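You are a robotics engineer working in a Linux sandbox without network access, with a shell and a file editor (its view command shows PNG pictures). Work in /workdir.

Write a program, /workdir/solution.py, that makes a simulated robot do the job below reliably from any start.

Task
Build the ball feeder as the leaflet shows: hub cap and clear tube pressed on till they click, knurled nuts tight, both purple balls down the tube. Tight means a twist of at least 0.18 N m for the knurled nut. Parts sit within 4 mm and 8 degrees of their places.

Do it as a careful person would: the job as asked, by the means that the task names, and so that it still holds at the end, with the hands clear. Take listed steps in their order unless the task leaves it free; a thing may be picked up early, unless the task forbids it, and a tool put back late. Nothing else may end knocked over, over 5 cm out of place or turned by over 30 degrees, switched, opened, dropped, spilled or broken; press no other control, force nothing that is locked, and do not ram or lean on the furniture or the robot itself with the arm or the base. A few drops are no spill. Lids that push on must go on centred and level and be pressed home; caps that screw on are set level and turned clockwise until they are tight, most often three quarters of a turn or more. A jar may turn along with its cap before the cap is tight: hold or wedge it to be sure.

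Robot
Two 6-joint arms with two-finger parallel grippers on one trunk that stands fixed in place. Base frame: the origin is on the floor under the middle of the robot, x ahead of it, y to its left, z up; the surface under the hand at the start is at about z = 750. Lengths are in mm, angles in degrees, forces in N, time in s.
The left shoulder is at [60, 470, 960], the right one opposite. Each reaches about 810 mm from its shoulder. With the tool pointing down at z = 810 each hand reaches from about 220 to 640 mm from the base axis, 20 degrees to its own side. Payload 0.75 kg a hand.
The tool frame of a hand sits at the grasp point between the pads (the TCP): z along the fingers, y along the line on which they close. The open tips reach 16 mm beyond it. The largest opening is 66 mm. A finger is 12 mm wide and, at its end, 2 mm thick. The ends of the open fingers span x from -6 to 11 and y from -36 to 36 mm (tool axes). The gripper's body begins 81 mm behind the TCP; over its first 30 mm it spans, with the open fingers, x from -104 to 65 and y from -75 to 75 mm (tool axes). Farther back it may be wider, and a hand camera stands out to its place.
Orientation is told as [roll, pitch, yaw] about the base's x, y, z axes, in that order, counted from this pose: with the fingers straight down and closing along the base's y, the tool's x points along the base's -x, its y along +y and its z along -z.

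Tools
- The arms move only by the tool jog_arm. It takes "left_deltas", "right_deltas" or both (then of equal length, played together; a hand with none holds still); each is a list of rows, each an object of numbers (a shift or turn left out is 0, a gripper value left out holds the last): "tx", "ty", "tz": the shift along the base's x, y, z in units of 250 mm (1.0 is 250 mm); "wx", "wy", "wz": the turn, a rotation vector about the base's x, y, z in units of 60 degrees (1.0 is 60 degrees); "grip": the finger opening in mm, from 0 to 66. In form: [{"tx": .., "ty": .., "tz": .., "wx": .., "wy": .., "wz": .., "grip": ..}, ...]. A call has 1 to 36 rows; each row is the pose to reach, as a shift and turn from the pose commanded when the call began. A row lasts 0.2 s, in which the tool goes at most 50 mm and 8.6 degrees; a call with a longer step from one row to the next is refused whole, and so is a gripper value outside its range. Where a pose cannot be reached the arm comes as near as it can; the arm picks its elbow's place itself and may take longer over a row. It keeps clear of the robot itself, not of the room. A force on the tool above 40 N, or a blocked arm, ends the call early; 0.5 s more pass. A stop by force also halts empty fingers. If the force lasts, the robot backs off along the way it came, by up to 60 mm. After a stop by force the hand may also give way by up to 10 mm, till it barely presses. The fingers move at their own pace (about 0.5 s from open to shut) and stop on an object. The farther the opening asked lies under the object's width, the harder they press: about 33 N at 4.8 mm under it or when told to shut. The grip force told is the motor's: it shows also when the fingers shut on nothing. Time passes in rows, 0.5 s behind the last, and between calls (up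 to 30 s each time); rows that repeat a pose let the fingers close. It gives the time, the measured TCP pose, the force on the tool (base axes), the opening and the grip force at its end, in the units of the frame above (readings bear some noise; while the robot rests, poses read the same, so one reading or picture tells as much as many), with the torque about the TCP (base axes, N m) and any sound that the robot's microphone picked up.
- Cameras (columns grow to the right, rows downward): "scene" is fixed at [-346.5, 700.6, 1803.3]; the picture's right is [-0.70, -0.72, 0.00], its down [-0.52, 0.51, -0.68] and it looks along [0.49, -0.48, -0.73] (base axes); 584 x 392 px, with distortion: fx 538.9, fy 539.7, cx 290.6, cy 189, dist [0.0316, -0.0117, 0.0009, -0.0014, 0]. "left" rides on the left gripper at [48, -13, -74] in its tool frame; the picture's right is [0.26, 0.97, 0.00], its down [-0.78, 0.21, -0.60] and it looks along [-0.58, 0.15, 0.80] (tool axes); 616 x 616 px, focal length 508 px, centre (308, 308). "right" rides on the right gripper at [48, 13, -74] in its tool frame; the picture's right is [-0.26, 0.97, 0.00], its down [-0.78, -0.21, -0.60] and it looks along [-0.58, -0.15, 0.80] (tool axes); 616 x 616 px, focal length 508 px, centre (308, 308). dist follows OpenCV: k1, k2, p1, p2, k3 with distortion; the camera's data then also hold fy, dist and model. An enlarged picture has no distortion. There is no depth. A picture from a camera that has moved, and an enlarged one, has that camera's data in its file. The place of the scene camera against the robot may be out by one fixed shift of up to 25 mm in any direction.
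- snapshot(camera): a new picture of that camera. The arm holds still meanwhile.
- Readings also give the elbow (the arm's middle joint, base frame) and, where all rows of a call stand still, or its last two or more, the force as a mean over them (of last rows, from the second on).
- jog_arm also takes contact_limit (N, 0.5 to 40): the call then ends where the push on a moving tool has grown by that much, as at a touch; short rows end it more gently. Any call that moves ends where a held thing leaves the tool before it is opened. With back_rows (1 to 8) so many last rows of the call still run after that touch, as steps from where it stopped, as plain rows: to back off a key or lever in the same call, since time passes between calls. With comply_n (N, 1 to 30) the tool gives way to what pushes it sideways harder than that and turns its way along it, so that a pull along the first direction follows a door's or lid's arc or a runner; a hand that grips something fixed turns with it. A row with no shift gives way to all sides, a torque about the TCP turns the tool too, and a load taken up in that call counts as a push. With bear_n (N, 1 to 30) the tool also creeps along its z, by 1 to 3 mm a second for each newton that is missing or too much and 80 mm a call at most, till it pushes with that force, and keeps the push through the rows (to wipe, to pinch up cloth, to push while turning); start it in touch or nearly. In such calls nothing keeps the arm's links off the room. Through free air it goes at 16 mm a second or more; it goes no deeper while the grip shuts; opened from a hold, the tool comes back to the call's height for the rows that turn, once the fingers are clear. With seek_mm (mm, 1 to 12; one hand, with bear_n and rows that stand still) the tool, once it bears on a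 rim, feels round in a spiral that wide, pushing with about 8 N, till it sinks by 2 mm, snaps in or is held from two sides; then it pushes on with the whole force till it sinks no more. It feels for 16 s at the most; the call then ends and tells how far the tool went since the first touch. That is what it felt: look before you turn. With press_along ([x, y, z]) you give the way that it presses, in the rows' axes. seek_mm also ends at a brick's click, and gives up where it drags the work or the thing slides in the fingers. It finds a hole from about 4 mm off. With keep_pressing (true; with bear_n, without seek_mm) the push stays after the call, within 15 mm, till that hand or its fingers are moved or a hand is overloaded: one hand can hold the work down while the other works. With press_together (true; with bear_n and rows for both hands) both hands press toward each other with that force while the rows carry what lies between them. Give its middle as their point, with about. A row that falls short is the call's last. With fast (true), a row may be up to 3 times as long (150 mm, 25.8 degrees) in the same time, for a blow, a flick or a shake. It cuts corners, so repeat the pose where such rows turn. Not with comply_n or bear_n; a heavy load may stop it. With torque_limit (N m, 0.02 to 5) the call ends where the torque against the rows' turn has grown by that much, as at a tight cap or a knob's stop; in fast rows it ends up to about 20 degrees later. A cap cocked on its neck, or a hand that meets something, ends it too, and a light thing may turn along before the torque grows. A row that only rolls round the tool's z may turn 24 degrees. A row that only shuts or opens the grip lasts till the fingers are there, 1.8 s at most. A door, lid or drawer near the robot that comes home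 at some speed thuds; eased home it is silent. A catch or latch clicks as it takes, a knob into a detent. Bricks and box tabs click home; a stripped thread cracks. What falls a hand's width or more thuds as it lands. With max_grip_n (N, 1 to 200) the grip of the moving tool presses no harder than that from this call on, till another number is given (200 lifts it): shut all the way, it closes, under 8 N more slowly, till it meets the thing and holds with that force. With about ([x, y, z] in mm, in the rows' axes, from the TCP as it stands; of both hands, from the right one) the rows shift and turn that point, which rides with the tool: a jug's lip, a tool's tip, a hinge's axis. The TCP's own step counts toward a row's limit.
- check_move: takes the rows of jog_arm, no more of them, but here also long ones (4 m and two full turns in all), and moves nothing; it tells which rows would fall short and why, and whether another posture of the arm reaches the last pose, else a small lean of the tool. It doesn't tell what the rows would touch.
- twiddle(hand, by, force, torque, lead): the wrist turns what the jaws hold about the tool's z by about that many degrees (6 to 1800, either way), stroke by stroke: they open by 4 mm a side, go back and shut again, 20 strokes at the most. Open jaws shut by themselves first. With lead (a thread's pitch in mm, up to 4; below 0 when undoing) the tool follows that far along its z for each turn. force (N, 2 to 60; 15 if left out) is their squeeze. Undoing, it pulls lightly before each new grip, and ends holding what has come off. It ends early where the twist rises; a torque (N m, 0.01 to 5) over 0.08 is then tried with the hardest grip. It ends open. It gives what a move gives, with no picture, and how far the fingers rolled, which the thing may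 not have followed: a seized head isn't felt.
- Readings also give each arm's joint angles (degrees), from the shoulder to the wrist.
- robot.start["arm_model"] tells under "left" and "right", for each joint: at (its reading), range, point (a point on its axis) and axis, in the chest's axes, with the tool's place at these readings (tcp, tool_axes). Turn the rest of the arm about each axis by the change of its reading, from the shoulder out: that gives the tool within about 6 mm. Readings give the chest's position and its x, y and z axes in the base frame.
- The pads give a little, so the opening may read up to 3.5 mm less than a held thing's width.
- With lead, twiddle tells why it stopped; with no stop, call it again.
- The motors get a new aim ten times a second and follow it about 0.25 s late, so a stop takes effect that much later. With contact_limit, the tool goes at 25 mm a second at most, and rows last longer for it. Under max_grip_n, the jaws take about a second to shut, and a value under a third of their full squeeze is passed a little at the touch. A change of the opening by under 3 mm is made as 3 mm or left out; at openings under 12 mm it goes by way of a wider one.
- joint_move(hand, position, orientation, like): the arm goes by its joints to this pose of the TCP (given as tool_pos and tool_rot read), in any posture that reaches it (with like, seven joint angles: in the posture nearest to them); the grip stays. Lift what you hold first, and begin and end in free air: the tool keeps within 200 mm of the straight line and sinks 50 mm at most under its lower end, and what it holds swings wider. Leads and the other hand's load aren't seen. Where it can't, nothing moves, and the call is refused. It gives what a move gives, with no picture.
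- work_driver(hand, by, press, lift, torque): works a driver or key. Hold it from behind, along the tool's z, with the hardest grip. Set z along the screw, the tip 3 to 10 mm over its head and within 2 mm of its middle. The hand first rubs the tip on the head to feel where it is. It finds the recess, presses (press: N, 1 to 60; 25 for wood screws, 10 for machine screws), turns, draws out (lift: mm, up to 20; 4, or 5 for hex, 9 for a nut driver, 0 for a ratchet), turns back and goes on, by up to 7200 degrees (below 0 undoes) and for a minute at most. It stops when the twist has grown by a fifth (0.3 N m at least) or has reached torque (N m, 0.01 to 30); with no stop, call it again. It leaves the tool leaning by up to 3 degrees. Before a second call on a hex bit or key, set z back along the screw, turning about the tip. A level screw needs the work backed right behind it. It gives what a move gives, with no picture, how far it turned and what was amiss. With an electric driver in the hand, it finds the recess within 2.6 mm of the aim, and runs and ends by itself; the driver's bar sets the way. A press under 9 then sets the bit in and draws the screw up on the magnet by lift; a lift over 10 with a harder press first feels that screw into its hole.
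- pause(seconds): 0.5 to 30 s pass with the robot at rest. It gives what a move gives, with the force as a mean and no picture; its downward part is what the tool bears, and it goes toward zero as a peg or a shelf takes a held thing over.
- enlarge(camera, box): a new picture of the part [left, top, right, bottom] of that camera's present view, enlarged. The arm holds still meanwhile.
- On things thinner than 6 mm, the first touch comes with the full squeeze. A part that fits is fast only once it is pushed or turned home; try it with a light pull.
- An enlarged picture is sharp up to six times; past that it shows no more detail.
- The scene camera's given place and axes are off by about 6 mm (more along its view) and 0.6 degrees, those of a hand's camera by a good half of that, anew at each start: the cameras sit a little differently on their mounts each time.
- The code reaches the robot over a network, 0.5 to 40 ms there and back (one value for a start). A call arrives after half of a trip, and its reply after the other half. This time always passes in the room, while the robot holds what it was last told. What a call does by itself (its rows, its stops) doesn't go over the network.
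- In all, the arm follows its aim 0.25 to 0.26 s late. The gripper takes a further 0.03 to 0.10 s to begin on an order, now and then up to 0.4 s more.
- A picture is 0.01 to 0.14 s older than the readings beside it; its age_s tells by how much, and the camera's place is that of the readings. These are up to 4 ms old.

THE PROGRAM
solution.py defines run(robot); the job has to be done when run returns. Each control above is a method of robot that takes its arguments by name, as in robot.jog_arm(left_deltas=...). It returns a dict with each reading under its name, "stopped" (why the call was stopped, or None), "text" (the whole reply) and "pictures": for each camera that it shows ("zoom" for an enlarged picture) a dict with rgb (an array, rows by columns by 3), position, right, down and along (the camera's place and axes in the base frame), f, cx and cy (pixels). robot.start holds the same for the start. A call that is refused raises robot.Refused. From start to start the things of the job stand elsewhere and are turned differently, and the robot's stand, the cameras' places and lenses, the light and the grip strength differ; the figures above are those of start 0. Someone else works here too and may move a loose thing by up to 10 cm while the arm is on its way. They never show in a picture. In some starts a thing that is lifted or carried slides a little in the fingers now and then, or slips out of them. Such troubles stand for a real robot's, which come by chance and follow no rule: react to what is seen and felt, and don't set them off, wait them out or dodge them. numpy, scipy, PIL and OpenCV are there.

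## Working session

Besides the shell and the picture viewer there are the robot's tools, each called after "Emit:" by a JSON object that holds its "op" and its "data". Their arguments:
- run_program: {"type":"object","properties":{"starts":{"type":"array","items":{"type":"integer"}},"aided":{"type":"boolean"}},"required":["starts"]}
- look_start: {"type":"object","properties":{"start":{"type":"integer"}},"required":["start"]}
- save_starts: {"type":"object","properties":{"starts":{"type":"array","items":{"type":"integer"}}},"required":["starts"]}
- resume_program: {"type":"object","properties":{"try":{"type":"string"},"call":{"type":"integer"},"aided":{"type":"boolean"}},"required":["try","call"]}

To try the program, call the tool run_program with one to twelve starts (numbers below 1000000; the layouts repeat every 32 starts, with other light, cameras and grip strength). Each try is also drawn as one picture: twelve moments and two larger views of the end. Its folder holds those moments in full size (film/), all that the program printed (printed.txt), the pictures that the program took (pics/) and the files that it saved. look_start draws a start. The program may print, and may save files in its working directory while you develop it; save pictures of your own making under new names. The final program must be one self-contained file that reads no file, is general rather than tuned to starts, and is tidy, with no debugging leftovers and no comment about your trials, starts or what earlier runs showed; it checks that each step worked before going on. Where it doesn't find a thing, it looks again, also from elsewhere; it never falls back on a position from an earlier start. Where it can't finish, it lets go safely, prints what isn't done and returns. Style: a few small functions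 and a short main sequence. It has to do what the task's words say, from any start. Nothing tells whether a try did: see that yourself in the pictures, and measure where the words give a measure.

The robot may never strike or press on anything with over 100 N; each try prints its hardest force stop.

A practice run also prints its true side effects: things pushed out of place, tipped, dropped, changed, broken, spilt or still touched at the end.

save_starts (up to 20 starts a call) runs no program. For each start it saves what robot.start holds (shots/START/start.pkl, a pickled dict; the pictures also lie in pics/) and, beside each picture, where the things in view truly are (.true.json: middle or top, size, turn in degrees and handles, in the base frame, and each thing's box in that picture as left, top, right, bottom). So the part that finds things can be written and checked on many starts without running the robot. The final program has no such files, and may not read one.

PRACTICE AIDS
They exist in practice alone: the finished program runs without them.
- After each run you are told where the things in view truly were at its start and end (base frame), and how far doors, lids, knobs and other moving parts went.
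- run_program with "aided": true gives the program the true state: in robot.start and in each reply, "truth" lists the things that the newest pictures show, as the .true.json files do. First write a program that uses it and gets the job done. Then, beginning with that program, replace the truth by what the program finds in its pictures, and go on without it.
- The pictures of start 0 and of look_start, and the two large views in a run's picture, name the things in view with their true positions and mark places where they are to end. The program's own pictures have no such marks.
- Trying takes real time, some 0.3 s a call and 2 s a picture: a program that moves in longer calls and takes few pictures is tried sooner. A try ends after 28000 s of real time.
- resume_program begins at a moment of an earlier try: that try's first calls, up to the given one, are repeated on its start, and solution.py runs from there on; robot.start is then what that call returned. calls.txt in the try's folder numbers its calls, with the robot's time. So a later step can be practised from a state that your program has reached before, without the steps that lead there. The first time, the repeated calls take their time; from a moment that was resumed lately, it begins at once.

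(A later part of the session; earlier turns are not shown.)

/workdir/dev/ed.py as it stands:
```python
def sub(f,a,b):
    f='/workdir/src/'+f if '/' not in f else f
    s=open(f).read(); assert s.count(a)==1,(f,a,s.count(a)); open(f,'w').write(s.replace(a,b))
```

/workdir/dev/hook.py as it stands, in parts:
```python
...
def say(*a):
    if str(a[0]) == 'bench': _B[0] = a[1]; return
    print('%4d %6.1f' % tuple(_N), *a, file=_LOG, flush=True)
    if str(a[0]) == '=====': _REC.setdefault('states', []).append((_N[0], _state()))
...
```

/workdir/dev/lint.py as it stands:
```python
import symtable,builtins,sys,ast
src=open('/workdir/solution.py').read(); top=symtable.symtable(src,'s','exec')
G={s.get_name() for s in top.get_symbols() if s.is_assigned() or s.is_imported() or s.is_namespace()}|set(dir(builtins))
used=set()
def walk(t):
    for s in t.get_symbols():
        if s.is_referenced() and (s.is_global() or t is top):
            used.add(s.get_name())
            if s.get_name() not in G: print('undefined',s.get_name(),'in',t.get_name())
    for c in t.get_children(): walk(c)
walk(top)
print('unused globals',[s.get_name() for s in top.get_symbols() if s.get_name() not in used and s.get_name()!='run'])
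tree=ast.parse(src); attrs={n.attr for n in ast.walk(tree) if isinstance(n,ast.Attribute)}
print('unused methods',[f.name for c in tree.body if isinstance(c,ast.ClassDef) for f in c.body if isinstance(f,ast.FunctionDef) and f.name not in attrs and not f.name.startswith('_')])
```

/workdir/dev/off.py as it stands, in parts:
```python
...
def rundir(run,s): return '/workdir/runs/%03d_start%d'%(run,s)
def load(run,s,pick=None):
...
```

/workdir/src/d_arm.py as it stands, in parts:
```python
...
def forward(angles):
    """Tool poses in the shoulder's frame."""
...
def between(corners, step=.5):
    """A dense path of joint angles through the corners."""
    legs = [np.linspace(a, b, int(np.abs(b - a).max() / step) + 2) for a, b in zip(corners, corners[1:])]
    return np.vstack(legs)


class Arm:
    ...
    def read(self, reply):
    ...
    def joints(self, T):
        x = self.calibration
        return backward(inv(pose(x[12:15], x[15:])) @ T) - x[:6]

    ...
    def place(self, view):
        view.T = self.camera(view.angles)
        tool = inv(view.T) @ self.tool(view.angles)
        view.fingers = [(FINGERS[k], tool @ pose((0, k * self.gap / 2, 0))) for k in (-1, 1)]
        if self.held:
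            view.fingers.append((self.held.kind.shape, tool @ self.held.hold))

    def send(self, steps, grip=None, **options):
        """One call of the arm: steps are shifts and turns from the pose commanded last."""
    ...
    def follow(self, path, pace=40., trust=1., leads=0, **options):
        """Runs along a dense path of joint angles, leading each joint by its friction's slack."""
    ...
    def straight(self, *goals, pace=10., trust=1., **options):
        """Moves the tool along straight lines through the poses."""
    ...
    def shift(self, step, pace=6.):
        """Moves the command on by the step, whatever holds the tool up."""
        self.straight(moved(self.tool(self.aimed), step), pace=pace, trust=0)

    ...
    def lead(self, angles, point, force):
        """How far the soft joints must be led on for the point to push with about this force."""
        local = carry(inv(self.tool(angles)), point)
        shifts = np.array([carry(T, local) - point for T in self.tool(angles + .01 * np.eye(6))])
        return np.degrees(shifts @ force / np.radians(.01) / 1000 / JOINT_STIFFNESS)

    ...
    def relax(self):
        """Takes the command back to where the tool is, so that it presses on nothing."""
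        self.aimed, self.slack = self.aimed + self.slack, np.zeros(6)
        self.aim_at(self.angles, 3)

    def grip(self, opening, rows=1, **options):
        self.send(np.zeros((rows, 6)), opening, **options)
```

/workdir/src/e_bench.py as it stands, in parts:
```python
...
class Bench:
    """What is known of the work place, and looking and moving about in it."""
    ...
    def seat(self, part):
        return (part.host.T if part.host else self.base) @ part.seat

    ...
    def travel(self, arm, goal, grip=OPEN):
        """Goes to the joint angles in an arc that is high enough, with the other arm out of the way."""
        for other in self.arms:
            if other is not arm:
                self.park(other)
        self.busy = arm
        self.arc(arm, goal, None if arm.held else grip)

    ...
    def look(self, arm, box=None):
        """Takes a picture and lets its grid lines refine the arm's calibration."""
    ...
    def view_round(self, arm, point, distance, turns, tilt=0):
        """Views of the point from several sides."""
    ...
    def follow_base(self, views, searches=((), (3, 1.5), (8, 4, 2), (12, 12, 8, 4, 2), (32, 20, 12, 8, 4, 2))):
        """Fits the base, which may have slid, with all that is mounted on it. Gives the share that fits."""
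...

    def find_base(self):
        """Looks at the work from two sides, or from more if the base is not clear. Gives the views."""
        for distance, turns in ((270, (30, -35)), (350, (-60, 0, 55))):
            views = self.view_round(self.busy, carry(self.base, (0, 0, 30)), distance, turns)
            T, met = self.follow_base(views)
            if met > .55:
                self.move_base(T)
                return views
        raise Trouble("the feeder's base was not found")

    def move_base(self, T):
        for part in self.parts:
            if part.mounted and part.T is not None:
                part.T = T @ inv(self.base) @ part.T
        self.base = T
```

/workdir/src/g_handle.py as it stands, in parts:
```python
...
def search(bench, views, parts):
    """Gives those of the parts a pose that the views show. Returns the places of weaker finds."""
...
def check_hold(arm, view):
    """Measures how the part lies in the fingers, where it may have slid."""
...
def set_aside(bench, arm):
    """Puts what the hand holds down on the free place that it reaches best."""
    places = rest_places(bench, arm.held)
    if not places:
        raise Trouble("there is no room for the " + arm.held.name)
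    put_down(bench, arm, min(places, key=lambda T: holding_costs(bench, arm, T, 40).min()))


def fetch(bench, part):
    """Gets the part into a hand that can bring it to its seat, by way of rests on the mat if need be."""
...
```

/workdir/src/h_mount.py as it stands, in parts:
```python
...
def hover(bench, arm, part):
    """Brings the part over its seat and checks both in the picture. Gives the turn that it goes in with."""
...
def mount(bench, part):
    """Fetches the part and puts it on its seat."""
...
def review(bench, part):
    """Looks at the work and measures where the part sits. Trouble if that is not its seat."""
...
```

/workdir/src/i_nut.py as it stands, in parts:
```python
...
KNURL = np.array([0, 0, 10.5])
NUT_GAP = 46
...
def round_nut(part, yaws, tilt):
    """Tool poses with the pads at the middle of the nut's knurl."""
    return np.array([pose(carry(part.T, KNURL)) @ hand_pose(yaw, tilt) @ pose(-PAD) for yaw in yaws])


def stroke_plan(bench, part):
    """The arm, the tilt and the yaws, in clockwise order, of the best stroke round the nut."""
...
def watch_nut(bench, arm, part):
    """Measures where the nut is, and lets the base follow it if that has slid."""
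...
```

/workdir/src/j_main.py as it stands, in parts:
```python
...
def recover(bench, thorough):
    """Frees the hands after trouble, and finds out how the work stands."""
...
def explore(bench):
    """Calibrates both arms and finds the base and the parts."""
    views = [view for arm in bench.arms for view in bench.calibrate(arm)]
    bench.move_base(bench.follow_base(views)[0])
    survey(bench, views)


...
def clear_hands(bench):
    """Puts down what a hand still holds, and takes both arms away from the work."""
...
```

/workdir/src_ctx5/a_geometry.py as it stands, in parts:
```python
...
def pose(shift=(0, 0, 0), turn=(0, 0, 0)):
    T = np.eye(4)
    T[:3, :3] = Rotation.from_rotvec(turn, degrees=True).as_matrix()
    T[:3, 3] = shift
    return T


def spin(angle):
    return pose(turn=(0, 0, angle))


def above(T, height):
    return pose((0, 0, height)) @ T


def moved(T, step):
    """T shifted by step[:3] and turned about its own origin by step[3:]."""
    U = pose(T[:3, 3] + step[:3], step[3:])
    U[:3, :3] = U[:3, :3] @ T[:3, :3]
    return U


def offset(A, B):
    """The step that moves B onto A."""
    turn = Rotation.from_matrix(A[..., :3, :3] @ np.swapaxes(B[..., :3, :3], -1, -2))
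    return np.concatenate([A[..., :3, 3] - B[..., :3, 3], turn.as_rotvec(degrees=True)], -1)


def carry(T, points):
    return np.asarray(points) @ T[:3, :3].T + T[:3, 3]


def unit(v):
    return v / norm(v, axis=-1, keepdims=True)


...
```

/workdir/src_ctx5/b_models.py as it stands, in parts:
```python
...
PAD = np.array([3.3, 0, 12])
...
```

```bash
cd /workdir; export OMP_NUM_THREADS=1; python3 - <<'E'
exec(open('/workdir/dev/off.py').read())
rec=pickle.load(open(rundir(18,12)+'/rec.pkl','rb')); last=None
for n,name,kw,r in rec['calls']:
    if 338<=n<=375:
        t=[(t['centre'],t['yaw']) for t in r.get('truth',[]) if ('nut' in t['name'] and t['centre'][2]>830) or 'bridge' in t['name']]
        rows=kw.get('left_deltas',[]); print(n,name[:4],len(rows),*[k for k,v in kw.items() if 'del' not in k and k!='camera'],rows and rows[0].get('grip'),r.get('left_tool_pos') if rows else '',t if t!=last else ''); last=t
E
```

```text
338 jog_ 1 0.0 [430.7, 40.6, 865.5] [([427.0, -29.0, 830.0], 90.0), ([427.0, 33.0, 852.0], 173.0)]
339 jog_ 19 torque_limit None [433.1, 38.4, 868.2] [([429.0, -26.0, 831.0], 88.0), ([432.0, 35.0, 852.0], 45.0)]
340 jog_ 1 46.0 [429.6, 34.9, 868.5] [([429.0, -26.0, 830.0], 88.0), ([432.0, 35.0, 852.0], 45.0)]
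341 jog_ 8 fast None [430.9, 37.7, 870.4] 
342 snap 0 []  
343 jog_ 11 None [434.8, 44.4, 859.2] 
344 jog_ 14 None [437.8, 44.3, 864.6] 
345 jog_ 1 0.0 [437.8, 44.6, 864.8] [([430.0, -25.0, 830.0], 89.0), ([432.0, 36.0, 852.0], 45.0)]
346 jog_ 19 torque_limit None [434.9, 38.9, 867.7] [([432.0, -23.0, 830.0], 87.0), ([435.0, 39.0, 852.0], -78.0)]
347 jog_ 1 46.0 [435.0, 36.5, 870.0] 
348 jog_ 8 fast None [435.4, 43.0, 866.0] 
349 snap 0 []  
350 jog_ 11 None [440.7, 48.9, 860.0] 
351 jog_ 14 None [440.5, 46.8, 864.4] 
352 jog_ 1 0.0 [440.6, 46.9, 864.3] 
353 jog_ 19 torque_limit None [440.4, 43.9, 867.4] [([435.0, -19.0, 831.0], 86.0), ([440.0, 42.0, 852.0], 154.0)]
354 jog_ 1 46.0 [441.0, 42.4, 868.9] [([435.0, -19.0, 830.0], 86.0), ([439.0, 42.0, 851.0], 154.0)]
355 jog_ 8 fast None [439.3, 46.2, 863.6] 
356 snap 0 []  
357 jog_ 11 None [441.4, 52.1, 860.3] 
358 jog_ 14 None [443.7, 48.5, 867.0] 
359 jog_ 11 None [444.4, 50.0, 868.0] 
360 jog_ 1 0.0 [444.4, 50.2, 866.3] [([435.0, -19.0, 830.0], 86.0), ([439.0, 42.0, 851.0], 153.0)]
361 jog_ 19 torque_limit None [440.6, 46.2, 869.4] [([435.0, -17.0, 830.0], 86.0), ([440.0, 44.0, 851.0], 22.0)]
362 jog_ 1 46.0 [440.2, 44.7, 869.6] 
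363 jog_ 8 fast None [441.0, 47.7, 865.4] 
364 snap 0 []  
365 jog_ 11 None [442.9, 52.5, 862.6] 
366 jog_ 1 0.0 [443.0, 52.5, 862.7] [([435.0, -17.0, 830.0], 86.0), ([440.0, 45.0, 851.0], 23.0)]
367 jog_ 19 torque_limit None [442.8, 50.1, 865.4] [([436.0, -15.0, 831.0], 85.0), ([442.0, 47.0, 851.0], -105.0)]
368 jog_ 1 46.0 [441.7, 47.5, 865.9] [([436.0, -15.0, 830.0], 85.0), ([442.0, 47.0, 851.0], -105.0)]
369 jog_ 8 fast None [441.2, 50.1, 867.2] 
370 snap 0 []  
371 jog_ 11 None [444.6, 54.7, 860.2] 
372 jog_ 14 None [446.0, 54.1, 867.3] 
373 jog_ 1 0.0 [445.4, 54.5, 865.6] 
374 jog_ 19 torque_limit None [442.7, 50.6, 868.3] [([437.0, -13.0, 830.0], 85.0), ([442.0, 48.0, 850.0], 128.0)]
375 jog_ 1 46.0 [443.9, 48.2, 871.7] 
```

```bash
cd /workdir; export OMP_NUM_THREADS=1; cat > dev/x_exp1.py <<'E'

def _tr(*keys):
    for c in _REC['calls'][::-1]:
        if 'truth' in c[3]:
            return [t['centre'] + [t['yaw']] for k in keys for t in c[3]['truth'] if k in t['name'] and (k != 'nut' or t['centre'][2] > 820)]
def _down(arm):
    return unit(forward(arm.joints(above(arm.tool(), -5)))[:3, 3] - forward(arm.angles)[:3, 3])
def _chute(bench, part):
    arm = fetch(bench, part); rng = np.random.default_rng(1)
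    way = hover(bench, arm, part)
    r = unit(np.r_[bench.seat(part)[:2, 3] - arm.calibration[12:14], 0]); R = np.array([r, [-r[1], r[0], 0], [0, 0, 1]])
    def tool(h, a=(0, 0, 0)): return pose(a) @ above(bench.seat(part) @ way, h) @ inv(part.hold)
    def err(h, a=(0, 0, 0)): return offset(arm.tool() @ part.hold, tool(h, a) @ part.hold)
    def cycle(goal, fix, pace=4):
        arm.straight(above(moved(arm.tool(arm.aimed), fix), 14), moved(goal, np.zeros(6)), pace=pace, trust=0)
    def settle(h, a=(0, 0, 0), n=4):
        arm.straight(tool(h + 12, a), pace=7); v = bench.look(arm); check_hold(arm, v); arm.place(v)
        T, met = bench.follow_base([v], [()])
        if met > .72: bench.move_base(T)
        arm.straight(tool(h, a), pace=4); es = [err(h, a)]
        for _ in range(n):
            if norm(es[-1][:2]) < .45: break
            aim = moved(arm.tool(arm.aimed), offset(tool(h, a), arm.tool()) * .8)
            arm.straight(above(aim, 10), aim, pace=5, trust=0); es.append(err(h, a))
        return es
    # free air
    for k in range(4):
        es = settle(24); e0 = es[-1]
        if k % 2: arm.shift(np.r_[0, 0, -6, 0, 0, 0], pace=4)
        else: aim = arm.tool(arm.aimed); arm.straight(above(aim, 10), above(aim, -6), pace=5, trust=0)
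        say('FREE', 'cont' if k % 2 else 'cycle', *[R @ e[:3] for e in es], '->', R @ (err(18) - e0)[:3])
        arm.straight(tool(45))
    for k in range(16):
        mode = ('cont', 'cycle', 'seek', 'rub')[k % 4]; t0 = _N[1]
        a = np.zeros(3) if k % 4 < 2 else np.r_[unit(rng.normal(size=2)) * 1.8, 0]
        es = settle(part.entry + 4, a, 4 if k % 4 < 2 else 1); b0 = _tr('base'); h = err(0)[2]
        try:
            if mode == 'cycle': aim = arm.tool(arm.aimed); arm.straight(above(aim, 10), above(aim, -h - 1), pace=5, trust=0)
            else: arm.shift(np.r_[0, 0, -h - 1, 0, 0, 0], pace=4)
            if err(0)[2] > 1.5 and arm.force[2] < 5: arm.shift(np.r_[0, 0, -3, 0, 0, 0], pace=4)
            e1, f1, more = err(0), arm.force, ''
            if e1[2] > 1.5 and mode == 'seek':
                try: arm.send(np.zeros((3, 6)), bear_n=7, seek_mm=3, press_along=_down(arm).tolist())
                except Trouble as t: more = str(t)[40:100]
                arm.aimed, arm.slack = arm.angles, np.zeros(6)
            elif e1[2] > 1.5:
                centre, point = arm.aimed + arm.slack, arm.tool()[:3, 3]
                for amp in (2, 3, 4, 5, 6, 7.5):
                    ang = np.radians(np.arange(1, 13) * 60.); ramp = np.r_[.6, np.ones(10), 0]
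                    Q = [centre + arm.lead(arm.angles, point, amp * w * np.array([np.cos(x), np.sin(x), 0])) for x, w in zip(ang, ramp)]
                    arm.send(offset(forward(np.array(Q)), forward(centre))); more += ' %.1f:%s' % (amp, err(0)[:3].round(1))
                    if err(0)[2] < 1.5: break
            say('TRY', mode, 'n', len(es), 'aim', es[-1][:2], 'land', e1[:3], 'F%.0f' % f1[2], 'end', err(0)[:3], 'F%.0f' % arm.force[2], 't%.0f' % (_N[1] - t0), b0, _tr('base'), more)
        except Trouble as t: say('TRY', mode, 'trouble', t)
        arm.relax(); arm.straight(above(arm.tool(), 12), tool(30))
    set_aside(bench, arm)
def _nut(bench, part):
    mount(bench, part); review(bench, part)
    arm, tilt, yaws = stroke_plan(bench, part)
    if tilt < 10: tilt, yaws = 10, yaws[len(yaws) // 2 - 6:len(yaws) // 2 + 6]
    yaws = yaws[:12]; say('PLAN', arm.side, tilt, yaws[0] - yaws[-1])
    bench.travel(arm, arm.joints(round_nut(part, yaws, tilt)[0] @ pose((0, 0, -35))), NUT_GAP)
    for k in range(20):
        mode = ('lead12', 'comply', 'bear', 'light')[k % 4]; t0 = _N[1]
        watch_nut(bench, arm, part); start = round_nut(part, yaws[:1], tilt)[0]
        if k == 0: arm.straight(above(start, 10))
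        arm.straight(start, pace=5); n = 0
        while n < 2:
            miss = carry(inv(arm.tool()) @ part.T, KNURL) - PAD
            if abs(miss[1]) < 1.5 and norm(miss) < 3.5: break
            aim = moved(arm.tool(arm.aimed), offset(start, arm.tool()) * .8); arm.straight(above(aim, 8), aim, pace=6, trust=0); n += 1
        middle = carry(inv(arm.tool()) @ part.T, KNURL) * (1, 0, 1); a = _tr('nut', 'base')
        arm.grip(0, max_grip_n=8 if mode == 'light' else 200); b = _tr('nut', 'base'); gf = arm.reply[arm.side + '_grasp_force']
        m, sweep, more = carry(arm.tool(), middle), yaws[0] - yaws[-1], ''
        turns = np.linspace(0, sweep, int(sweep) + 2)
        path = arm.joints(np.array([pose(m) @ spin(-x) @ pose(-m) @ arm.tool() for x in turns]))
        try:
            if mode in ('lead12', 'light'):
                F = 12 if mode == 'lead12' else 2
                leads = np.array([arm.lead(q, m, (0, 0, -F)) for q in path]); _f = arm.follow
                arm.send(offset(forward(np.array([arm.angles + leads[0] * .5, arm.angles + leads[0]])), forward(arm.angles)))
                arm.follow(path, leads=leads - leads[0]); f = arm.force
                arm.send(offset(forward(np.array([arm.angles - leads[-1] * .5, arm.angles - leads[-1]])), forward(arm.angles)))
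            elif mode == 'bear':
                arm.follow(path, bear_n=10, press_along=_down(arm).tolist()); f = arm.force
            else:
                P0, P1 = forward(path[0]), forward(path[-1]); Pm = forward(path[len(path) // 2]); nrow = int(sweep / 7.5) + 1
                rot = offset(forward(path[np.linspace(0, len(path) - 1, nrow + 1).astype(int)[1:]]), P0); rot[:, :3] = 0
                arm.send(rot, comply_n=2, bear_n=6, press_along=_down(arm).tolist(), about=(P0[:3, :3] @ middle).tolist()); f = arm.force
        except Trouble as t: more = str(t)[30:110]; f = arm.force
        if mode in ('bear', 'comply'): arm.aimed, arm.slack = arm.angles, np.zeros(6)
        c = _tr('nut', 'base'); off = carry(arm.tool(), middle) - carry(part.T, KNURL); p0 = arm.tool()[:3, 3]
        arm.grip(NUT_GAP, max_grip_n=200); d = _tr('nut', 'base'); jump = arm.tool()[:3, 3] - p0
        tools = round_nut(part, yaws, tilt); reached = max(1, norm(arm.joints(tools) - arm.angles, axis=1).argmin())
        back = [above(T, 9 * min(1, j / 2)) for j, T in enumerate(tools[:reached + 1][::-1])]
        arm.follow(between(arm.joints(np.array(back))), fast=True)
        D = lambda x, y: [int(v) for v in (np.array(y[0]) - x[0])] if x and y else None
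        say('STROKE', mode, 'again', n, 'grip%.0f' % gf, D(a, b), D(b, c), D(c, d), 'off', off, 'jump', jump, 'F', f, 't%.0f' % (_N[1] - t0), more)
def _run(robot):
    bench = Bench(robot); say('bench', bench); explore(bench)
    for f, p in ((_chute, bench.parts[1]), (_nut, bench.parts[6])):
        try: f(bench, p)
        except Exception: say(_tb.format_exc()); recover(bench, False)
    clear_hands(bench)
E
python3 - <<'E'
exec(open('dev/ed.py').read())
sub('e_bench.py','''    def find_base(self):
        """Looks at the work from two sides, or from more if the base is not clear. Gives the views."""
        for distance, turns in ((270, (30, -35)), (350, (-60, 0, 55))):
            views = self.view_round(self.busy, carry''','''    def find_base(self):
        """Views the work from two sides with an empty hand, from more if the base is not clear."""
        arm = min(self.arms, key=lambda arm: (arm.held is not None, arm is not self.busy))
        for distance, turns in ((270, (30, -35)), (350, (-60, 0, 55))):
            views = self.view_round(arm, carry''')
E
python3 dev/build.py +dev/x_exp1.py; python3 dev/lint.py
```

```text
1935 lines
unused globals ['FINGER_ROOT', '_os', '_TRUTH', 'a', 'b']
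unused methods []
```

Emit:
{"op": "run_program", "data": {"starts": [2,6,12,14], "aided": true}}

```text
start 2: the program ran to its end; ended at 950 s after 453 calls; force stops 0; side effects: none; picture: runs/019_start2/film.png
truly, at the start (base frame, mm): servo middle [424.0, 223.0, 795.0], turned 153.0 degrees; ball chute middle [321.0, 216.0, 771.0], turned 81.0 degrees; shelf plate middle [475.0, -160.0, 767.0], turned -90.0 degrees; pocket wheel middle [431.0, 377.0, 772.0], turned 58.0 degrees; tube bridge middle [359.0, -279.0, 771.0], turned -81.0 degrees; purple ball middle [344.0, 2.0, 766.0], turned -166.0 degrees; knurled nut middle [320.0, 101.0, 764.0], turned 124.0 degrees; knurled nut middle [293.0, -166.0, 764.0], turned 144.0 degrees; hub cap middle [318.0, -108.0, 764.0], turned -128.0 degrees; clear tube middle [408.0, -126.0, 770.0], turned 3.0 degrees; green work board middle [390.0, 60.0, 757.0], turned -90.0 degrees; feeder base middle [440.0, 60.0, 807.0], turned -90.0 degrees; ball feeder leaflet middle [622.0, 30.0, 883.0], turned -90.0 degrees; craft stick middle [545.0, -350.0, 751.0], turned -78.0 degrees; ball dish middle [595.0, -450.0, 768.0], turned -90.0 degrees; blue ball middle [608.0, -445.0, 769.0], turned 90.0 degrees
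truly, at the end (base frame, mm): servo middle [424.0, 223.0, 795.0], turned 153.0 degrees; ball chute middle [340.0, 191.0, 771.0], turned -160.0 degrees; shelf plate middle [475.0, -160.0, 767.0], turned -90.0 degrees; pocket wheel middle [431.0, 377.0, 772.0], turned 58.0 degrees; tube bridge middle [360.0, -279.0, 771.0], turned -81.0 degrees; purple ball middle [286.0, 329.0, 766.0], turned -26.0 degrees; purple ball middle [344.0, 2.0, 766.0], turned -166.0 degrees; knurled nut middle [467.0, 132.0, 848.0], turned 76.0 degrees; knurled nut middle [293.0, -166.0, 764.0], turned 144.0 degrees; hub cap middle [318.0, -108.0, 764.0], turned -128.0 degrees; clear tube middle [412.0, -126.0, 770.0], turned 3.0 degrees; space key middle [675.0, 455.0, 854.0], slid to -0.0 (shut 0.0, open 2.0); B key middle [692.0, 469.0, 854.0], slid to -0.0 (shut 0.0, open 2.0); N key middle [702.0, 456.0, 854.0], slid to -0.0 (shut 0.0, open 2.0); left arrow key middle [711.0, 403.0, 854.0], slid to -0.0 (shut 0.0, open 2.0); M key middle [711.0, 442.0, 854.0], slid to -0.0 (shut 0.0, open 2.0)
truly, parts that move: ctrl key slides from 0 (shut) to 2 (open) mm: -0 at the start, -0 to -0 on the way, -0 at the end; fn key slides from 0 (shut) to 2 (open) mm: -0 at the start, -0 to -0 on the way, -0 at the end; alt key slides from 0 (shut) to 2 (open) mm: -0 at the start, -0 to -0 on the way, -0 at the end; left shift key slides from 0 (shut) to 2 (open) mm: -0 at the start, -0 to -0 on the way, -0 at the end; Z key slides from 0 (shut) to 2 (open) mm: -0 at the start, -0 to -0 on the way, -0 at the end; space key slides from 0 (shut) to 2 (open) mm: -0 at the start, -0 to -0 on the way, -0 at the end; carrying handle turns from 0 (shut) to 90 (open) degrees: 0 at the start, 0 to 0 on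 the way, 0 at the end; B key slides from 0 (shut) to 2 (open) mm: -0 at the start, -0 to -0 on the way, -0 at the end

start 6: the program ran to its end; ended at 763 s after 410 calls; force stops 0; side effects: none; picture: runs/019_start6/film.png
truly, at the start (base frame, mm): servo middle [432.0, 282.0, 795.0], turned 169.0 degrees; ball chute middle [423.0, 45.0, 771.0], turned -20.0 degrees; shelf plate middle [575.0, -260.0, 767.0], turned -90.0 degrees; pocket wheel middle [539.0, 183.0, 772.0], turned -161.0 degrees; tube bridge middle [502.0, -260.0, 774.0], turned -90.0 degrees; purple ball middle [399.0, 114.0, 766.0], turned -98.0 degrees; purple ball middle [551.0, 312.0, 759.0], turned -14.0 degrees; knurled nut middle [503.0, 68.0, 764.0], turned -10.0 degrees; knurled nut middle [366.0, -68.0, 764.0], turned 175.0 degrees; hub cap middle [357.0, 1.0, 760.0], turned 100.0 degrees; clear tube middle [451.0, 111.0, 770.0], turned 35.0 degrees; green work board middle [490.0, -40.0, 757.0], turned -90.0 degrees; feeder base middle [540.0, -40.0, 807.0], turned -90.0 degrees; ball feeder leaflet middle [722.0, -70.0, 883.0], turned -90.0 degrees; craft stick middle [645.0, -450.0, 751.0], turned -78.0 degrees
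truly, at the end (base frame, mm): servo middle [432.0, 282.0, 795.0], turned 169.0 degrees; ball chute middle [411.0, 41.0, 771.0], turned -160.0 degrees; shelf plate middle [575.0, -260.0, 767.0], turned -90.0 degrees; pocket wheel middle [540.0, 183.0, 772.0], turned -161.0 degrees; tube bridge middle [502.0, -260.0, 774.0], turned -90.0 degrees; purple ball middle [400.0, 114.0, 766.0], turned -98.0 degrees; purple ball middle [551.0, 312.0, 759.0], turned -14.0 degrees; knurled nut middle [581.0, 22.0, 851.0], turned 78.0 degrees; knurled nut middle [366.0, -68.0, 764.0], turned 175.0 degrees; hub cap middle [357.0, 1.0, 760.0], turned 103.0 degrees; clear tube middle [452.0, 114.0, 770.0], turned 80.0 degrees; ctrl key middle [715.0, 440.0, 854.0], slid to -0.0 (shut 0.0, open 2.0); fn key middle [727.0, 423.0, 854.0], slid to -0.0 (shut 0.0, open 2.0); alt key middle [739.0, 406.0, 854.0], slid to -0.0 (shut 0.0, open 2.0); left shift key middle [738.0, 446.0, 854.0], slid to -0.0 (shut 0.0, open 2.0); craft stick middle [645.0, -450.0, 751.0], turned -78.0 degrees
truly, parts that move: carrying handle turns from 0 (shut) to 90 (open) degrees: 0 at the start, 0 to 0 on the way, 0 at the end; space key slides from 0 (shut) to 2 (open) mm: -0 at the start, -0 to -0 on the way, -0 at the end; ctrl key slides from 0 (shut) to 2 (open) mm: -0 at the start, -0 to -0 on the way, -0 at the end; fn key slides from 0 (shut) to 2 (open) mm: -0 at the start, -0 to -0 on the way, -0 at the end; alt key slides from 0 (shut) to 2 (open) mm: -0 at the start, -0 to -0 on the way, -0 at the end; left shift key slides from 0 (shut) to 2 (open) mm: -0 at the start, -0 to -0 on the way, -0 at the end; Z key slides from 0 (shut) to 2 (open) mm: -0 at the start, -0 to -0 on the way,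 -0 at the end; left arrow key slides from 0 (shut) to 2 (open) mm: -0 at the start, -0 to -0 on the way, -0 at the end

start 12: the program ran to its end; ended at 882 s after 444 calls; force stops 0; side effects: none; picture: runs/019_start12/film.png
truly, at the start (base frame, mm): servo middle [359.0, 348.0, 760.0], turned -14.0 degrees; ball chute middle [254.0, 126.0, 771.0], turned 179.0 degrees; shelf plate middle [425.0, -260.0, 767.0], turned -90.0 degrees; pocket wheel middle [390.0, 220.0, 772.0], turned -78.0 degrees; tube bridge middle [352.0, -260.0, 774.0], turned -90.0 degrees; purple ball middle [427.0, 311.0, 759.0], turned -32.0 degrees; purple ball middle [421.0, 119.0, 766.0], turned 135.0 degrees; knurled nut middle [222.0, -151.0, 764.0], turned 163.0 degrees; knurled nut middle [221.0, -69.0, 764.0], turned -119.0 degrees; hub cap middle [368.0, 89.0, 764.0], turned 152.0 degrees; clear tube middle [297.0, 28.0, 770.0], turned 24.0 degrees; feeder base middle [390.0, -40.0, 807.0], turned -90.0 degrees; green work board middle [340.0, -40.0, 757.0], turned -90.0 degrees; ball feeder leaflet middle [572.0, -70.0, 883.0], turned -90.0 degrees; left arrow key middle [661.0, 303.0, 854.0], slid to -0.0 (shut 0.0, open 2.0); up arrow key middle [673.0, 286.0, 854.0], slid to -0.0 (shut 0.0, open 2.0)
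truly, at the end (base frame, mm): servo middle [359.0, 348.0, 760.0], turned -14.0 degrees; ball chute middle [312.0, 108.0, 771.0], turned 0.0 degrees; shelf plate middle [425.0, -261.0, 767.0], turned -90.0 degrees; pocket wheel middle [391.0, 219.0, 772.0], turned -78.0 degrees; tube bridge middle [352.0, -261.0, 774.0], turned -90.0 degrees; purple ball middle [427.0, 311.0, 759.0], turned -32.0 degrees; purple ball middle [422.0, 118.0, 766.0], turned 135.0 degrees; knurled nut middle [223.0, -152.0, 764.0], turned 163.0 degrees; knurled nut middle [416.0, 32.0, 848.0], turned -8.0 degrees; hub cap middle [369.0, 88.0, 764.0], turned 152.0 degrees; clear tube middle [299.0, 29.0, 770.0], turned 30.0 degrees; ctrl key middle [565.0, 440.0, 854.0], slid to -0.0 (shut 0.0, open 2.0); fn key middle [577.0, 423.0, 854.0], slid to -0.0 (shut 0.0, open 2.0); alt key middle [589.0, 406.0, 854.0], slid to -0.0 (shut 0.0, open 2.0); left shift key middle [588.0, 446.0, 854.0], slid to -0.0 (shut 0.0, open 2.0); Z key middle [604.0, 424.0, 854.0], slid to -0.0 (shut 0.0, open 2.0)
truly, parts that move: left arrow key slides from 0 (shut) to 2 (open) mm: -0 at the start, -0 to -0 on the way, -0 at the end; up arrow key slides from 0 (shut) to 2 (open) mm: -0 at the start, -0 to -0 on the way, -0 at the end; ctrl key slides from 0 (shut) to 2 (open) mm: -0 at the start, -0 to -0 on the way, -0 at the end; fn key slides from 0 (shut) to 2 (open) mm: -0 at the start, -0 to -0 on the way, -0 at the end; alt key slides from 0 (shut) to 2 (open) mm: -0 at the start, -0 to -0 on the way, -0 at the end; left shift key slides from 0 (shut) to 2 (open) mm: -0 at the start, -0 to -0 on the way, -0 at the end; Z key slides from 0 (shut) to 2 (open) mm: -0 at the start, -0 to -0 on the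 way, -0 at the end; caps key slides from 0 (shut) to 2 (open) mm: -0 at the start, -0 to -0 on the way, -0 at the end

start 14: the program ran to its end; ended at 776 s after 396 calls; force stops 0; side effects: none; picture: runs/019_start14/film.png
truly, at the start (base frame, mm): servo middle [370.0, 130.0, 795.0], turned 29.0 degrees; ball chute middle [248.0, 115.0, 771.0], turned -22.0 degrees; shelf plate middle [425.0, -210.0, 767.0], turned -90.0 degrees; pocket wheel middle [365.0, 289.0, 772.0], turned 28.0 degrees; tube bridge middle [352.0, -210.0, 774.0], turned -90.0 degrees; purple ball middle [273.0, 12.0, 766.0], turned -46.0 degrees; purple ball middle [241.0, 228.0, 766.0], turned -108.0 degrees; knurled nut middle [252.0, -132.0, 764.0], turned -127.0 degrees; knurled nut middle [237.0, -193.0, 764.0], turned -79.0 degrees; hub cap middle [227.0, 364.0, 759.0], turned 170.0 degrees; clear tube middle [416.0, -317.0, 770.0], turned -9.0 degrees; feeder base middle [390.0, 10.0, 807.0], turned -90.0 degrees; green work board middle [340.0, 10.0, 757.0], turned -90.0 degrees; craft stick middle [495.0, -400.0, 751.0], turned -78.0 degrees; ball feeder leaflet middle [572.0, -20.0, 883.0], turned -90.0 degrees; green ball middle [539.0, -487.0, 769.0], turned 90.0 degrees
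truly, at the end (base frame, mm): servo middle [371.0, 130.0, 795.0], turned 29.0 degrees; ball chute middle [280.0, -79.0, 771.0], turned -120.0 degrees; shelf plate middle [426.0, -210.0, 767.0], turned -90.0 degrees; pocket wheel middle [366.0, 289.0, 772.0], turned 28.0 degrees; tube bridge middle [353.0, -210.0, 774.0], turned -90.0 degrees; purple ball middle [274.0, 12.0, 766.0], turned -46.0 degrees; purple ball middle [242.0, 228.0, 766.0], turned -108.0 degrees; knurled nut middle [411.0, 78.0, 848.0], turned 103.0 degrees; knurled nut middle [238.0, -193.0, 764.0], turned -79.0 degrees; hub cap middle [227.0, 364.0, 759.0], turned 170.0 degrees; clear tube middle [417.0, -316.0, 770.0], turned -9.0 degrees; ctrl key middle [565.0, 490.0, 854.0], slid to -0.0 (shut 0.0, open 2.0); fn key middle [577.0, 473.0, 854.0], slid to -0.0 (shut 0.0, open 2.0); space key middle [625.0, 404.0, 854.0], slid to -0.0 (shut 0.0, open 2.0); N key middle [652.0, 406.0, 854.0], slid to -0.0 (shut 0.0, open 2.0); G key middle [656.0, 439.0, 854.0], slid to -0.0 (shut 0.0, open 2.0)
truly, parts that move: ctrl key slides from 0 (shut) to 2 (open) mm: -0 at the start, -0 to -0 on the way, -0 at the end; fn key slides from 0 (shut) to 2 (open) mm: -0 at the start, -0 to -0 on the way, -0 at the end; alt key slides from 0 (shut) to 2 (open) mm: -0 at the start, -0 to -0 on the way, -0 at the end; left shift key slides from 0 (shut) to 2 (open) mm: -0 at the start, -0 to -0 on the way, -0 at the end; Z key slides from 0 (shut) to 2 (open) mm: -0 at the start, -0 to -0 on the way, -0 at the end; space key slides from 0 (shut) to 2 (open) mm: -0 at the start, -0 to -0 on the way, -0 at the end; N key slides from 0 (shut) to 2 (open) mm: -0 at the start, -0 to -0 on the way, -0 at the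 end; G key slides from 0 (shut) to 2 (open) mm: -0 at the start, -0 to -0 on the way, -0 at the end
```

```bash
cd /workdir; cat > dev/p19.py <<'E'
import re,numpy as np
np.set_printoptions(precision=1,suppress=True,linewidth=200)
A=lambda s:np.array(s.replace(',',' ').split(),float)
for s in (2,6,12,14):
    print('--',s)
    for l in open('runs/019_start%d/log.txt'%s,errors='replace'):
        V=re.findall(r'\[([-\d\. ,e]+)\]',l)
        if ' FREE' in l: print(l.split()[3][:4],' '.join('%.1f,%.1f'%tuple(A(v)[:2]) for v in V),'z%.1f'%A(V[-1])[2])
    o={}
    for l in open('runs/019_start%d/log.txt'%s,errors='replace'):
        V=re.findall(r'\[([-\d\. ,e]+)\]',l)
        if ' TRY' in l:
            m=l.split()[3]
            if 'trouble' in l: o.setdefault(m,[]).append('T'); continue
            land,end=A(V[1]),A(V[2]); d=A(V[4])-A(V[3]) if len(V)>4 and len(A(V[3]))==4 and len(A(V[4]))==4 else np.zeros(4)
            o.setdefault(m,[]).append('(%.1f,%.1f)'%tuple(land[:2])+('IN' if land[2]<1.5 else 'in' if end[2]<1.5 else 'x')+('' if m in('cont','cycle') else '%s d%.0f'%(re.search(r' t(\d+)',l).group(0),np.hypot(*d[:2]))))
    for m in o: print(m,' '.join(o[m]))
E
python3 dev/p19.py
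```

```text
-- 2
cycl -0.2,-0.2 -0.9,-0.8 z-1.2
cont -1.6,0.8 -0.8,-0.5 0.4,-0.0 -0.1,-0.3 z0.0
cycl -1.6,-0.9 0.7,-0.4 -0.1,1.0 -0.6,-0.7 -0.1,0.3 1.8,-0.1 z3.6
cont -1.5,0.5 0.8,-1.2 -0.5,-0.2 0.5,1.1 -0.5,-0.3 -0.0,-0.3 z-0.2
cont (1.1,-1.8)x (-0.1,-0.0)IN (0.9,-1.3)x (0.3,-0.8)x
cycle (0.1,0.2)IN (-0.6,-0.2)in (0.4,-2.1)x (1.2,-0.2)x
seek (0.1,1.7)x t23 d0 (1.8,-0.2)in t26 d0 (1.9,0.2)x t26 d0 (-3.2,1.2)x t25 d0
rub (0.3,-2.3)x t26 d0 (-2.2,1.1)x t26 d0 (-0.6,2.0)x t27 d0 (0.3,0.7)x t27 d0
-- 6
cycl -2.4,-0.2 0.6,0.2 -1.3,-0.4 0.1,-0.0 1.2,1.7 z3.7
cont -3.5,0.0 1.6,1.0 -1.5,-2.1 -0.4,2.5 2.4,-1.1 -0.6,0.1 z-0.4
cycl -1.7,-1.2 0.2,1.4 -0.7,-0.8 1.3,0.3 -0.2,-1.2 -0.7,0.4 z-1.8
cont 2.4,-0.8 -4.2,0.6 -0.4,-1.1 0.8,1.6 -1.1,-1.9 1.1,0.1 z1.8
cont (3.0,0.2)in (-0.1,0.4)IN (-1.4,-1.1)in
cycle (-0.1,-0.6)IN (-1.2,0.7)in (0.8,-0.3)x
seek (0.7,0.5)IN t9 d0 (2.9,0.6)in t27 d0 (1.2,4.3)x t24 d1
rub (-1.2,-0.5)in t13 d0 (-0.1,0.1)x t26 d0
-- 12
cycl -0.9,-1.2 -1.9,0.6 -1.0,1.3 0.7,-0.7 -0.2,-0.1 1.4,-0.9 z5.5
cont -3.0,-0.4 1.2,-1.1 -0.5,0.1 -1.1,0.5 -0.3,0.6 0.1,-0.1 z0.6
cycl -2.8,0.6 -1.2,0.3 -0.2,-0.2 -2.0,0.7 z-2.9
cont -5.8,-0.2 0.9,0.3 0.3,0.2 0.4,-0.3 z1.3
cont (-0.1,0.1)IN (-0.2,-1.2)in (0.5,-1.5)in (-0.6,0.2)IN
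cycle (0.1,-0.1)IN (1.3,1.3)in (0.5,-1.4)in (1.0,-3.1)in
seek (0.4,0.4)in t15 d0 (2.7,1.4)in t17 d0 (2.3,-1.7)in t22 d0 (-1.7,-0.6)in t25 d0
rub (0.8,-2.6)in t26 d0 (-0.6,1.4)in t14 d0 (0.4,1.4)in t11 d0 (-2.3,1.1)in t17 d0
-- 14
cycl -3.4,0.5 -0.1,-0.5 0.9,0.1 -1.4,-0.1 0.9,0.6 1.3,0.0 z1.9
cont -0.5,0.5 -1.0,0.2 0.1,0.1 0.2,0.0 z0.5
cycl -0.6,-0.1 -1.1,-0.6 -0.2,0.2 1.1,0.2 z-0.9
cont -1.1,0.5 0.1,0.3 -0.9,0.0 z0.9
cont (-0.8,0.6)in (-1.5,-0.5)x
cycle (-0.0,-0.5)IN (2.5,0.0)x
seek (1.1,2.6)in t26 d0 (0.3,3.4)x t24 d0
rub (-0.5,-3.0)x t26 d1 (-13.2,-11.8)x t28 d0
```

```bash
cd /workdir; cat > dev/p19b.py <<'E'
import re,numpy as np
A=lambda s:np.array(s.replace(',',' ').split(),float)
for s in (2,6,12,14):
    o={}
    for l in open('runs/019_start%d/log.txt'%s,errors='replace'):
        if 'PLAN' in l or 'Error' in l or 'Trouble:' in l: print('--',s,l.strip()[-70:])
        if ' STROKE' in l:
            w=l.split(); V=re.findall(r'\[([-\d\. ,e]+)\]',l); a,b,c=map(A,V[:3])
            o.setdefault(w[3],[]).append('a%s g%.0f (%d,%d,%d|%d) r%.0f Fz%.0f %s%s'%(w[5],np.hypot(*a[:2]),*b[:3],-b[3]%360,np.hypot(*c[:2]),A(V[5])[2],re.search(r' t(\d+)',l).group(0)[1:],re.split(r' t\d+',l)[1].strip()[:45]))
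    for m in o: print(m,'; '.join(o[m]))
E
python3 dev/p19b.py
```

```text
-- 2 304  710.3 PLAN left 10 110
lead12 a0 g1 (-1,1,0|112) r0 Fz8 t12; a0 g0 (0,0,-1|110) r0 Fz10 t11; a0 g0 (0,0,-1|112) r0 Fz8 t11; a0 g0 (0,0,0|111) r0 Fz8 t12; a0 g0 (0,0,0|105) r0 Fz8 t11
comply a0 g0 (0,0,-1|110) r0 Fz9 t11; a0 g0 (0,0,0|110) r0 Fz8 t10; a0 g0 (0,0,0|101) r0 Fz6 t11; a0 g0 (0,1,0|101) r0 Fz7 t9; a0 g0 (0,0,0|111) r0 Fz8 t10
bear a0 g0 (1,0,0|101) r0 Fz10 t10; a0 g0 (0,0,0|99) r0 Fz11 t10; a0 g0 (0,0,0|115) r0 Fz10 t10; a0 g0 (0,0,0|115) r0 Fz10 t10; a0 g1 (0,0,-1|97) r0 Fz10 t10
light a0 g0 (0,0,0|101) r0 Fz3 t12; a0 g0 (-1,1,0|91) r0 Fz-0 t13; a0 g0 (-1,1,-1|92) r0 Fz1 t12; a0 g0 (-1,0,-1|108) r0 Fz1 t13; a0 g0 (0,0,0|90) r0 Fz2 t13
-- 6 <run_path>.Trouble: the right arm: out of reach
-- 6 255  554.9 PLAN left 40 50
lead12 a0 g0 (0,0,0|43) r0 Fz12 t11; a0 g0 (0,2,0|50) r0 Fz12 t9; a0 g0 (0,1,0|45) r0 Fz11 t9; a1 g0 (0,0,0|41) r0 Fz11 t13; a0 g0 (0,1,0|51) r0 Fz12 t10
comply a0 g0 (0,1,0|55) r0 Fz7 t7; a2 g0 (0,1,0|49) r0 Fz6 t12; a0 g1 (-1,2,0|52) r0 Fz8 t8; a0 g0 (0,2,0|51) r0 Fz8 t8; a2 g0 (0,1,-1|49) r0 Fz8 t12
bear a0 g0 (1,0,0|51) r0 Fz12 t8; a0 g0 (3,0,0|50) r2 Fz12 t8; a0 g0 (2,0,-1|37) r0 Fz9 t8; a0 g0 (4,0,0|50) r1 Fz12 t8; a0 g1 (4,0,0|49) r1 Fz12 t8
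light a1 g0 (0,0,0|39) r0 Fz-1 t13; a0 g0 (0,0,0|47) r0 Fz3 t11; a0 g0 (-1,1,0|50) r0 Fz2 t10; a0 g0 (0,1,0|43) r0 Fz0 t11; a0 g0 (-1,1,0|47) r0 Fz2 t10
-- 12 295  648.9 PLAN left 10 110
lead12 a0 g1 (0,0,0|111) r0 Fz9 t14; a0 g0 (-1,0,-1|108) r0 Fz12 t12; a0 g0 (0,0,-1|111) r0 Fz12 t12; a0 g0 (0,0,0|108) r0 Fz11 t12; a0 g0 (-1,2,0|110) r0 Fz10 t12
comply a0 g0 (0,0,-1|110) r0 Fz7 t9; a0 g1 (0,0,0|110) r0 Fz9 t9; a0 g0 (0,0,0|108) r0 Fz10 t9; a0 g1 (0,0,0|112) r0 Fz8 t10; a0 g0 (0,0,-1|108) r0 Fz8 t9
bear a0 g1 (0,0,0|99) r0 Fz12 t9; a0 g0 (0,0,0|109) r0 Fz10 t9; a0 g0 (0,0,0|109) r0 Fz11 t9; a0 g0 (0,0,-1|99) r0 Fz11 t9; a0 g1 (1,0,0|113) r0 Fz10 t10
light a0 g0 (-1,1,0|109) r0 Fz3 t12; a0 g0 (0,0,-1|101) r0 Fz2 t12; a0 g0 (-2,2,-1|107) r0 Fz3 t12; a0 g0 (-1,1,0|109) r0 Fz1 t12; a0 g1 (-1,0,0|79) r0 Fz2 t12
-- 14 <run_path>.Trouble: the right arm: out of reach
-- 14 245  537.5 PLAN left 10 110
lead12 a0 g0 (0,0,0|108) r0 Fz12 t13; a0 g0 (0,2,-1|111) r0 Fz10 t12; a0 g1 (0,1,0|108) r0 Fz10 t12; a0 g0 (0,2,0|111) r0 Fz11 t11; a0 g0 (0,1,0|109) r0 Fz10 t12
comply a0 g0 (0,0,-1|111) r0 Fz4 t9; a0 g0 (0,0,0|108) r0 Fz4 t9; a0 g0 (0,0,0|110) r0 Fz6 t10; a0 g0 (0,0,0|109) r0 Fz5 t10; a0 g0 (0,0,-1|110) r0 Fz6 t9
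bear a0 g0 (0,0,0|108) r0 Fz9 t9; a0 g0 (0,0,0|110) r0 Fz9 t10; a0 g0 (0,0,0|109) r0 Fz9 t10; a0 g0 (1,0,-1|110) r0 Fz9 t9; a0 g0 (0,-1,0|110) r0 Fz9 t9
light a0 g0 (-2,1,0|105) r0 Fz2 t12; a0 g0 (-2,1,-1|109) r0 Fz1 t12; a0 g0 (-2,1,-1|103) r0 Fz3 t12; a1 g0 (-2,0,0|108) r1 Fz-0 t15; a0 g0 (-1,1,0|65) r0 Fz-0 t12
```

```bash
cd /workdir; for s in 6 14; do grep -a -B4 -m1 "out of reach" runs/019_start$s/log.txt | cut -c1-420; grep -a "plan chute" runs/019_start$s/log.txt | cut -c1-200; done; grep -a -A3 "Traceback" runs/019_start14/log.txt | grep -a line | head -3;  grep -a "line .* in" runs/019_start14/log.txt | cut -c1-100 | sed 's/.*line/line/' | tr '\n' ';'
```

```text
 191  441.1 TRY cycle n 1 aim [-0.24 -0.25] land [ 0.77 -0.35  2.57] F9 end [-0.66 -0.52  2.06] F7 t26 [[536.0, -45.0, 807.0, -90.0]] [[536.0, -44.0, 807.0, -90.0]]  2.0:[ 0.9 -0.2  2.6] 3.0:[ 1.2 -0.6  2.6] 4.0:[ 1.8 -0.4  2.6] 5.0:[ 1.3 -0.6  2.4] 6.0:[ 0.9 -0.7  2.2] 7.5:[-0.7 -0.5  2.1]
 195  445.4    look [-0.08 -0.45  0.54  0.09  0.11 -0.04]
 195  445.4    hold 0.85 [ 0.02  0.11 -0.26 -0.05 -0.64 -0.3 ] gap 25.9
 195  445.4    base [-1.27 -0.02  1.28] at [-0.67  0.07  1.27] met 0.45
 199  467.7     jog_arm {'bear_n': 7, 'seek_mm': 3, 'press_along': [0.0005786462298112884, 5.9033021156826124e-05, -0.9999998308418073]} | right hand out of reach, approached as far as the arm can: row 3 (row 3: joint 2 at its end (1 is at the shoulder); short by 0.0 mm and 0.0 degrees) | the right tool went since the first touch: [-5.9, 6.6, 1.7]
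  39   80.7 plan chute cost 1.8 [('right', 2, 'tilts', [10, 10], array([-22., -37.,  18.]))]
 188  430.0    hold 0.41 [ 0.13 -0.19 -0.06 -0.08  0.48  0.24] gap 25.9
 188  430.0    SLID 0.83 [  1.73  -0.32  -3.48  -0.34 -37.7    0.34]
 188  430.0    base [ 0.05 -0.36  0.32] at [ 0.34 -0.21  0.28] met 0.42
 197  456.5 TRY rub n 2 aim [-12.34 -13.29] land [-13.2  -11.84   4.8 ] F13 end [-13.07 -11.77   4.8 ] F12 t28 [[387.0, 5.0, 807.0, -89.0]] [[387.0, 5.0, 807.0, -89.0]]  2.0:[-13.1 -11.4   4.8] 3.0:[-13.1 -11.6   4.8] 4.0:[-13.2 -11.5   4.8] 5.0:[-13.1 -11.6   4.8] 6.0:[-13.1 -11.2   4.9] 7.5:[-13.1 -11.8   4.8]
 200  461.3     jog_arm {} | right hand out of reach, approached as far as the arm can: row 3 (row 3: joint 2 at its end (1 is at the shoulder); short by 6.0 mm and 1.0 degrees)
  39   82.0 plan chute cost 7.2 [('left', 0, 'tilts', [30, 30], array([-110.,  -90.,    0.])), ('right', 2, 'tilts', [0, 0], array([-22., -37.,  18.]))]
  60  117.9 plan chute cost 1.1 [('right', 2, 'tilts', [0, 0], array([-22., -37.,  18.]))]
  File "solution.py", line 1932, in _run
line 1932, in _run;line 1866, in _chute;line 1847, in settle;line 873, in straight;line 863, in follow;line 834, in send;
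```

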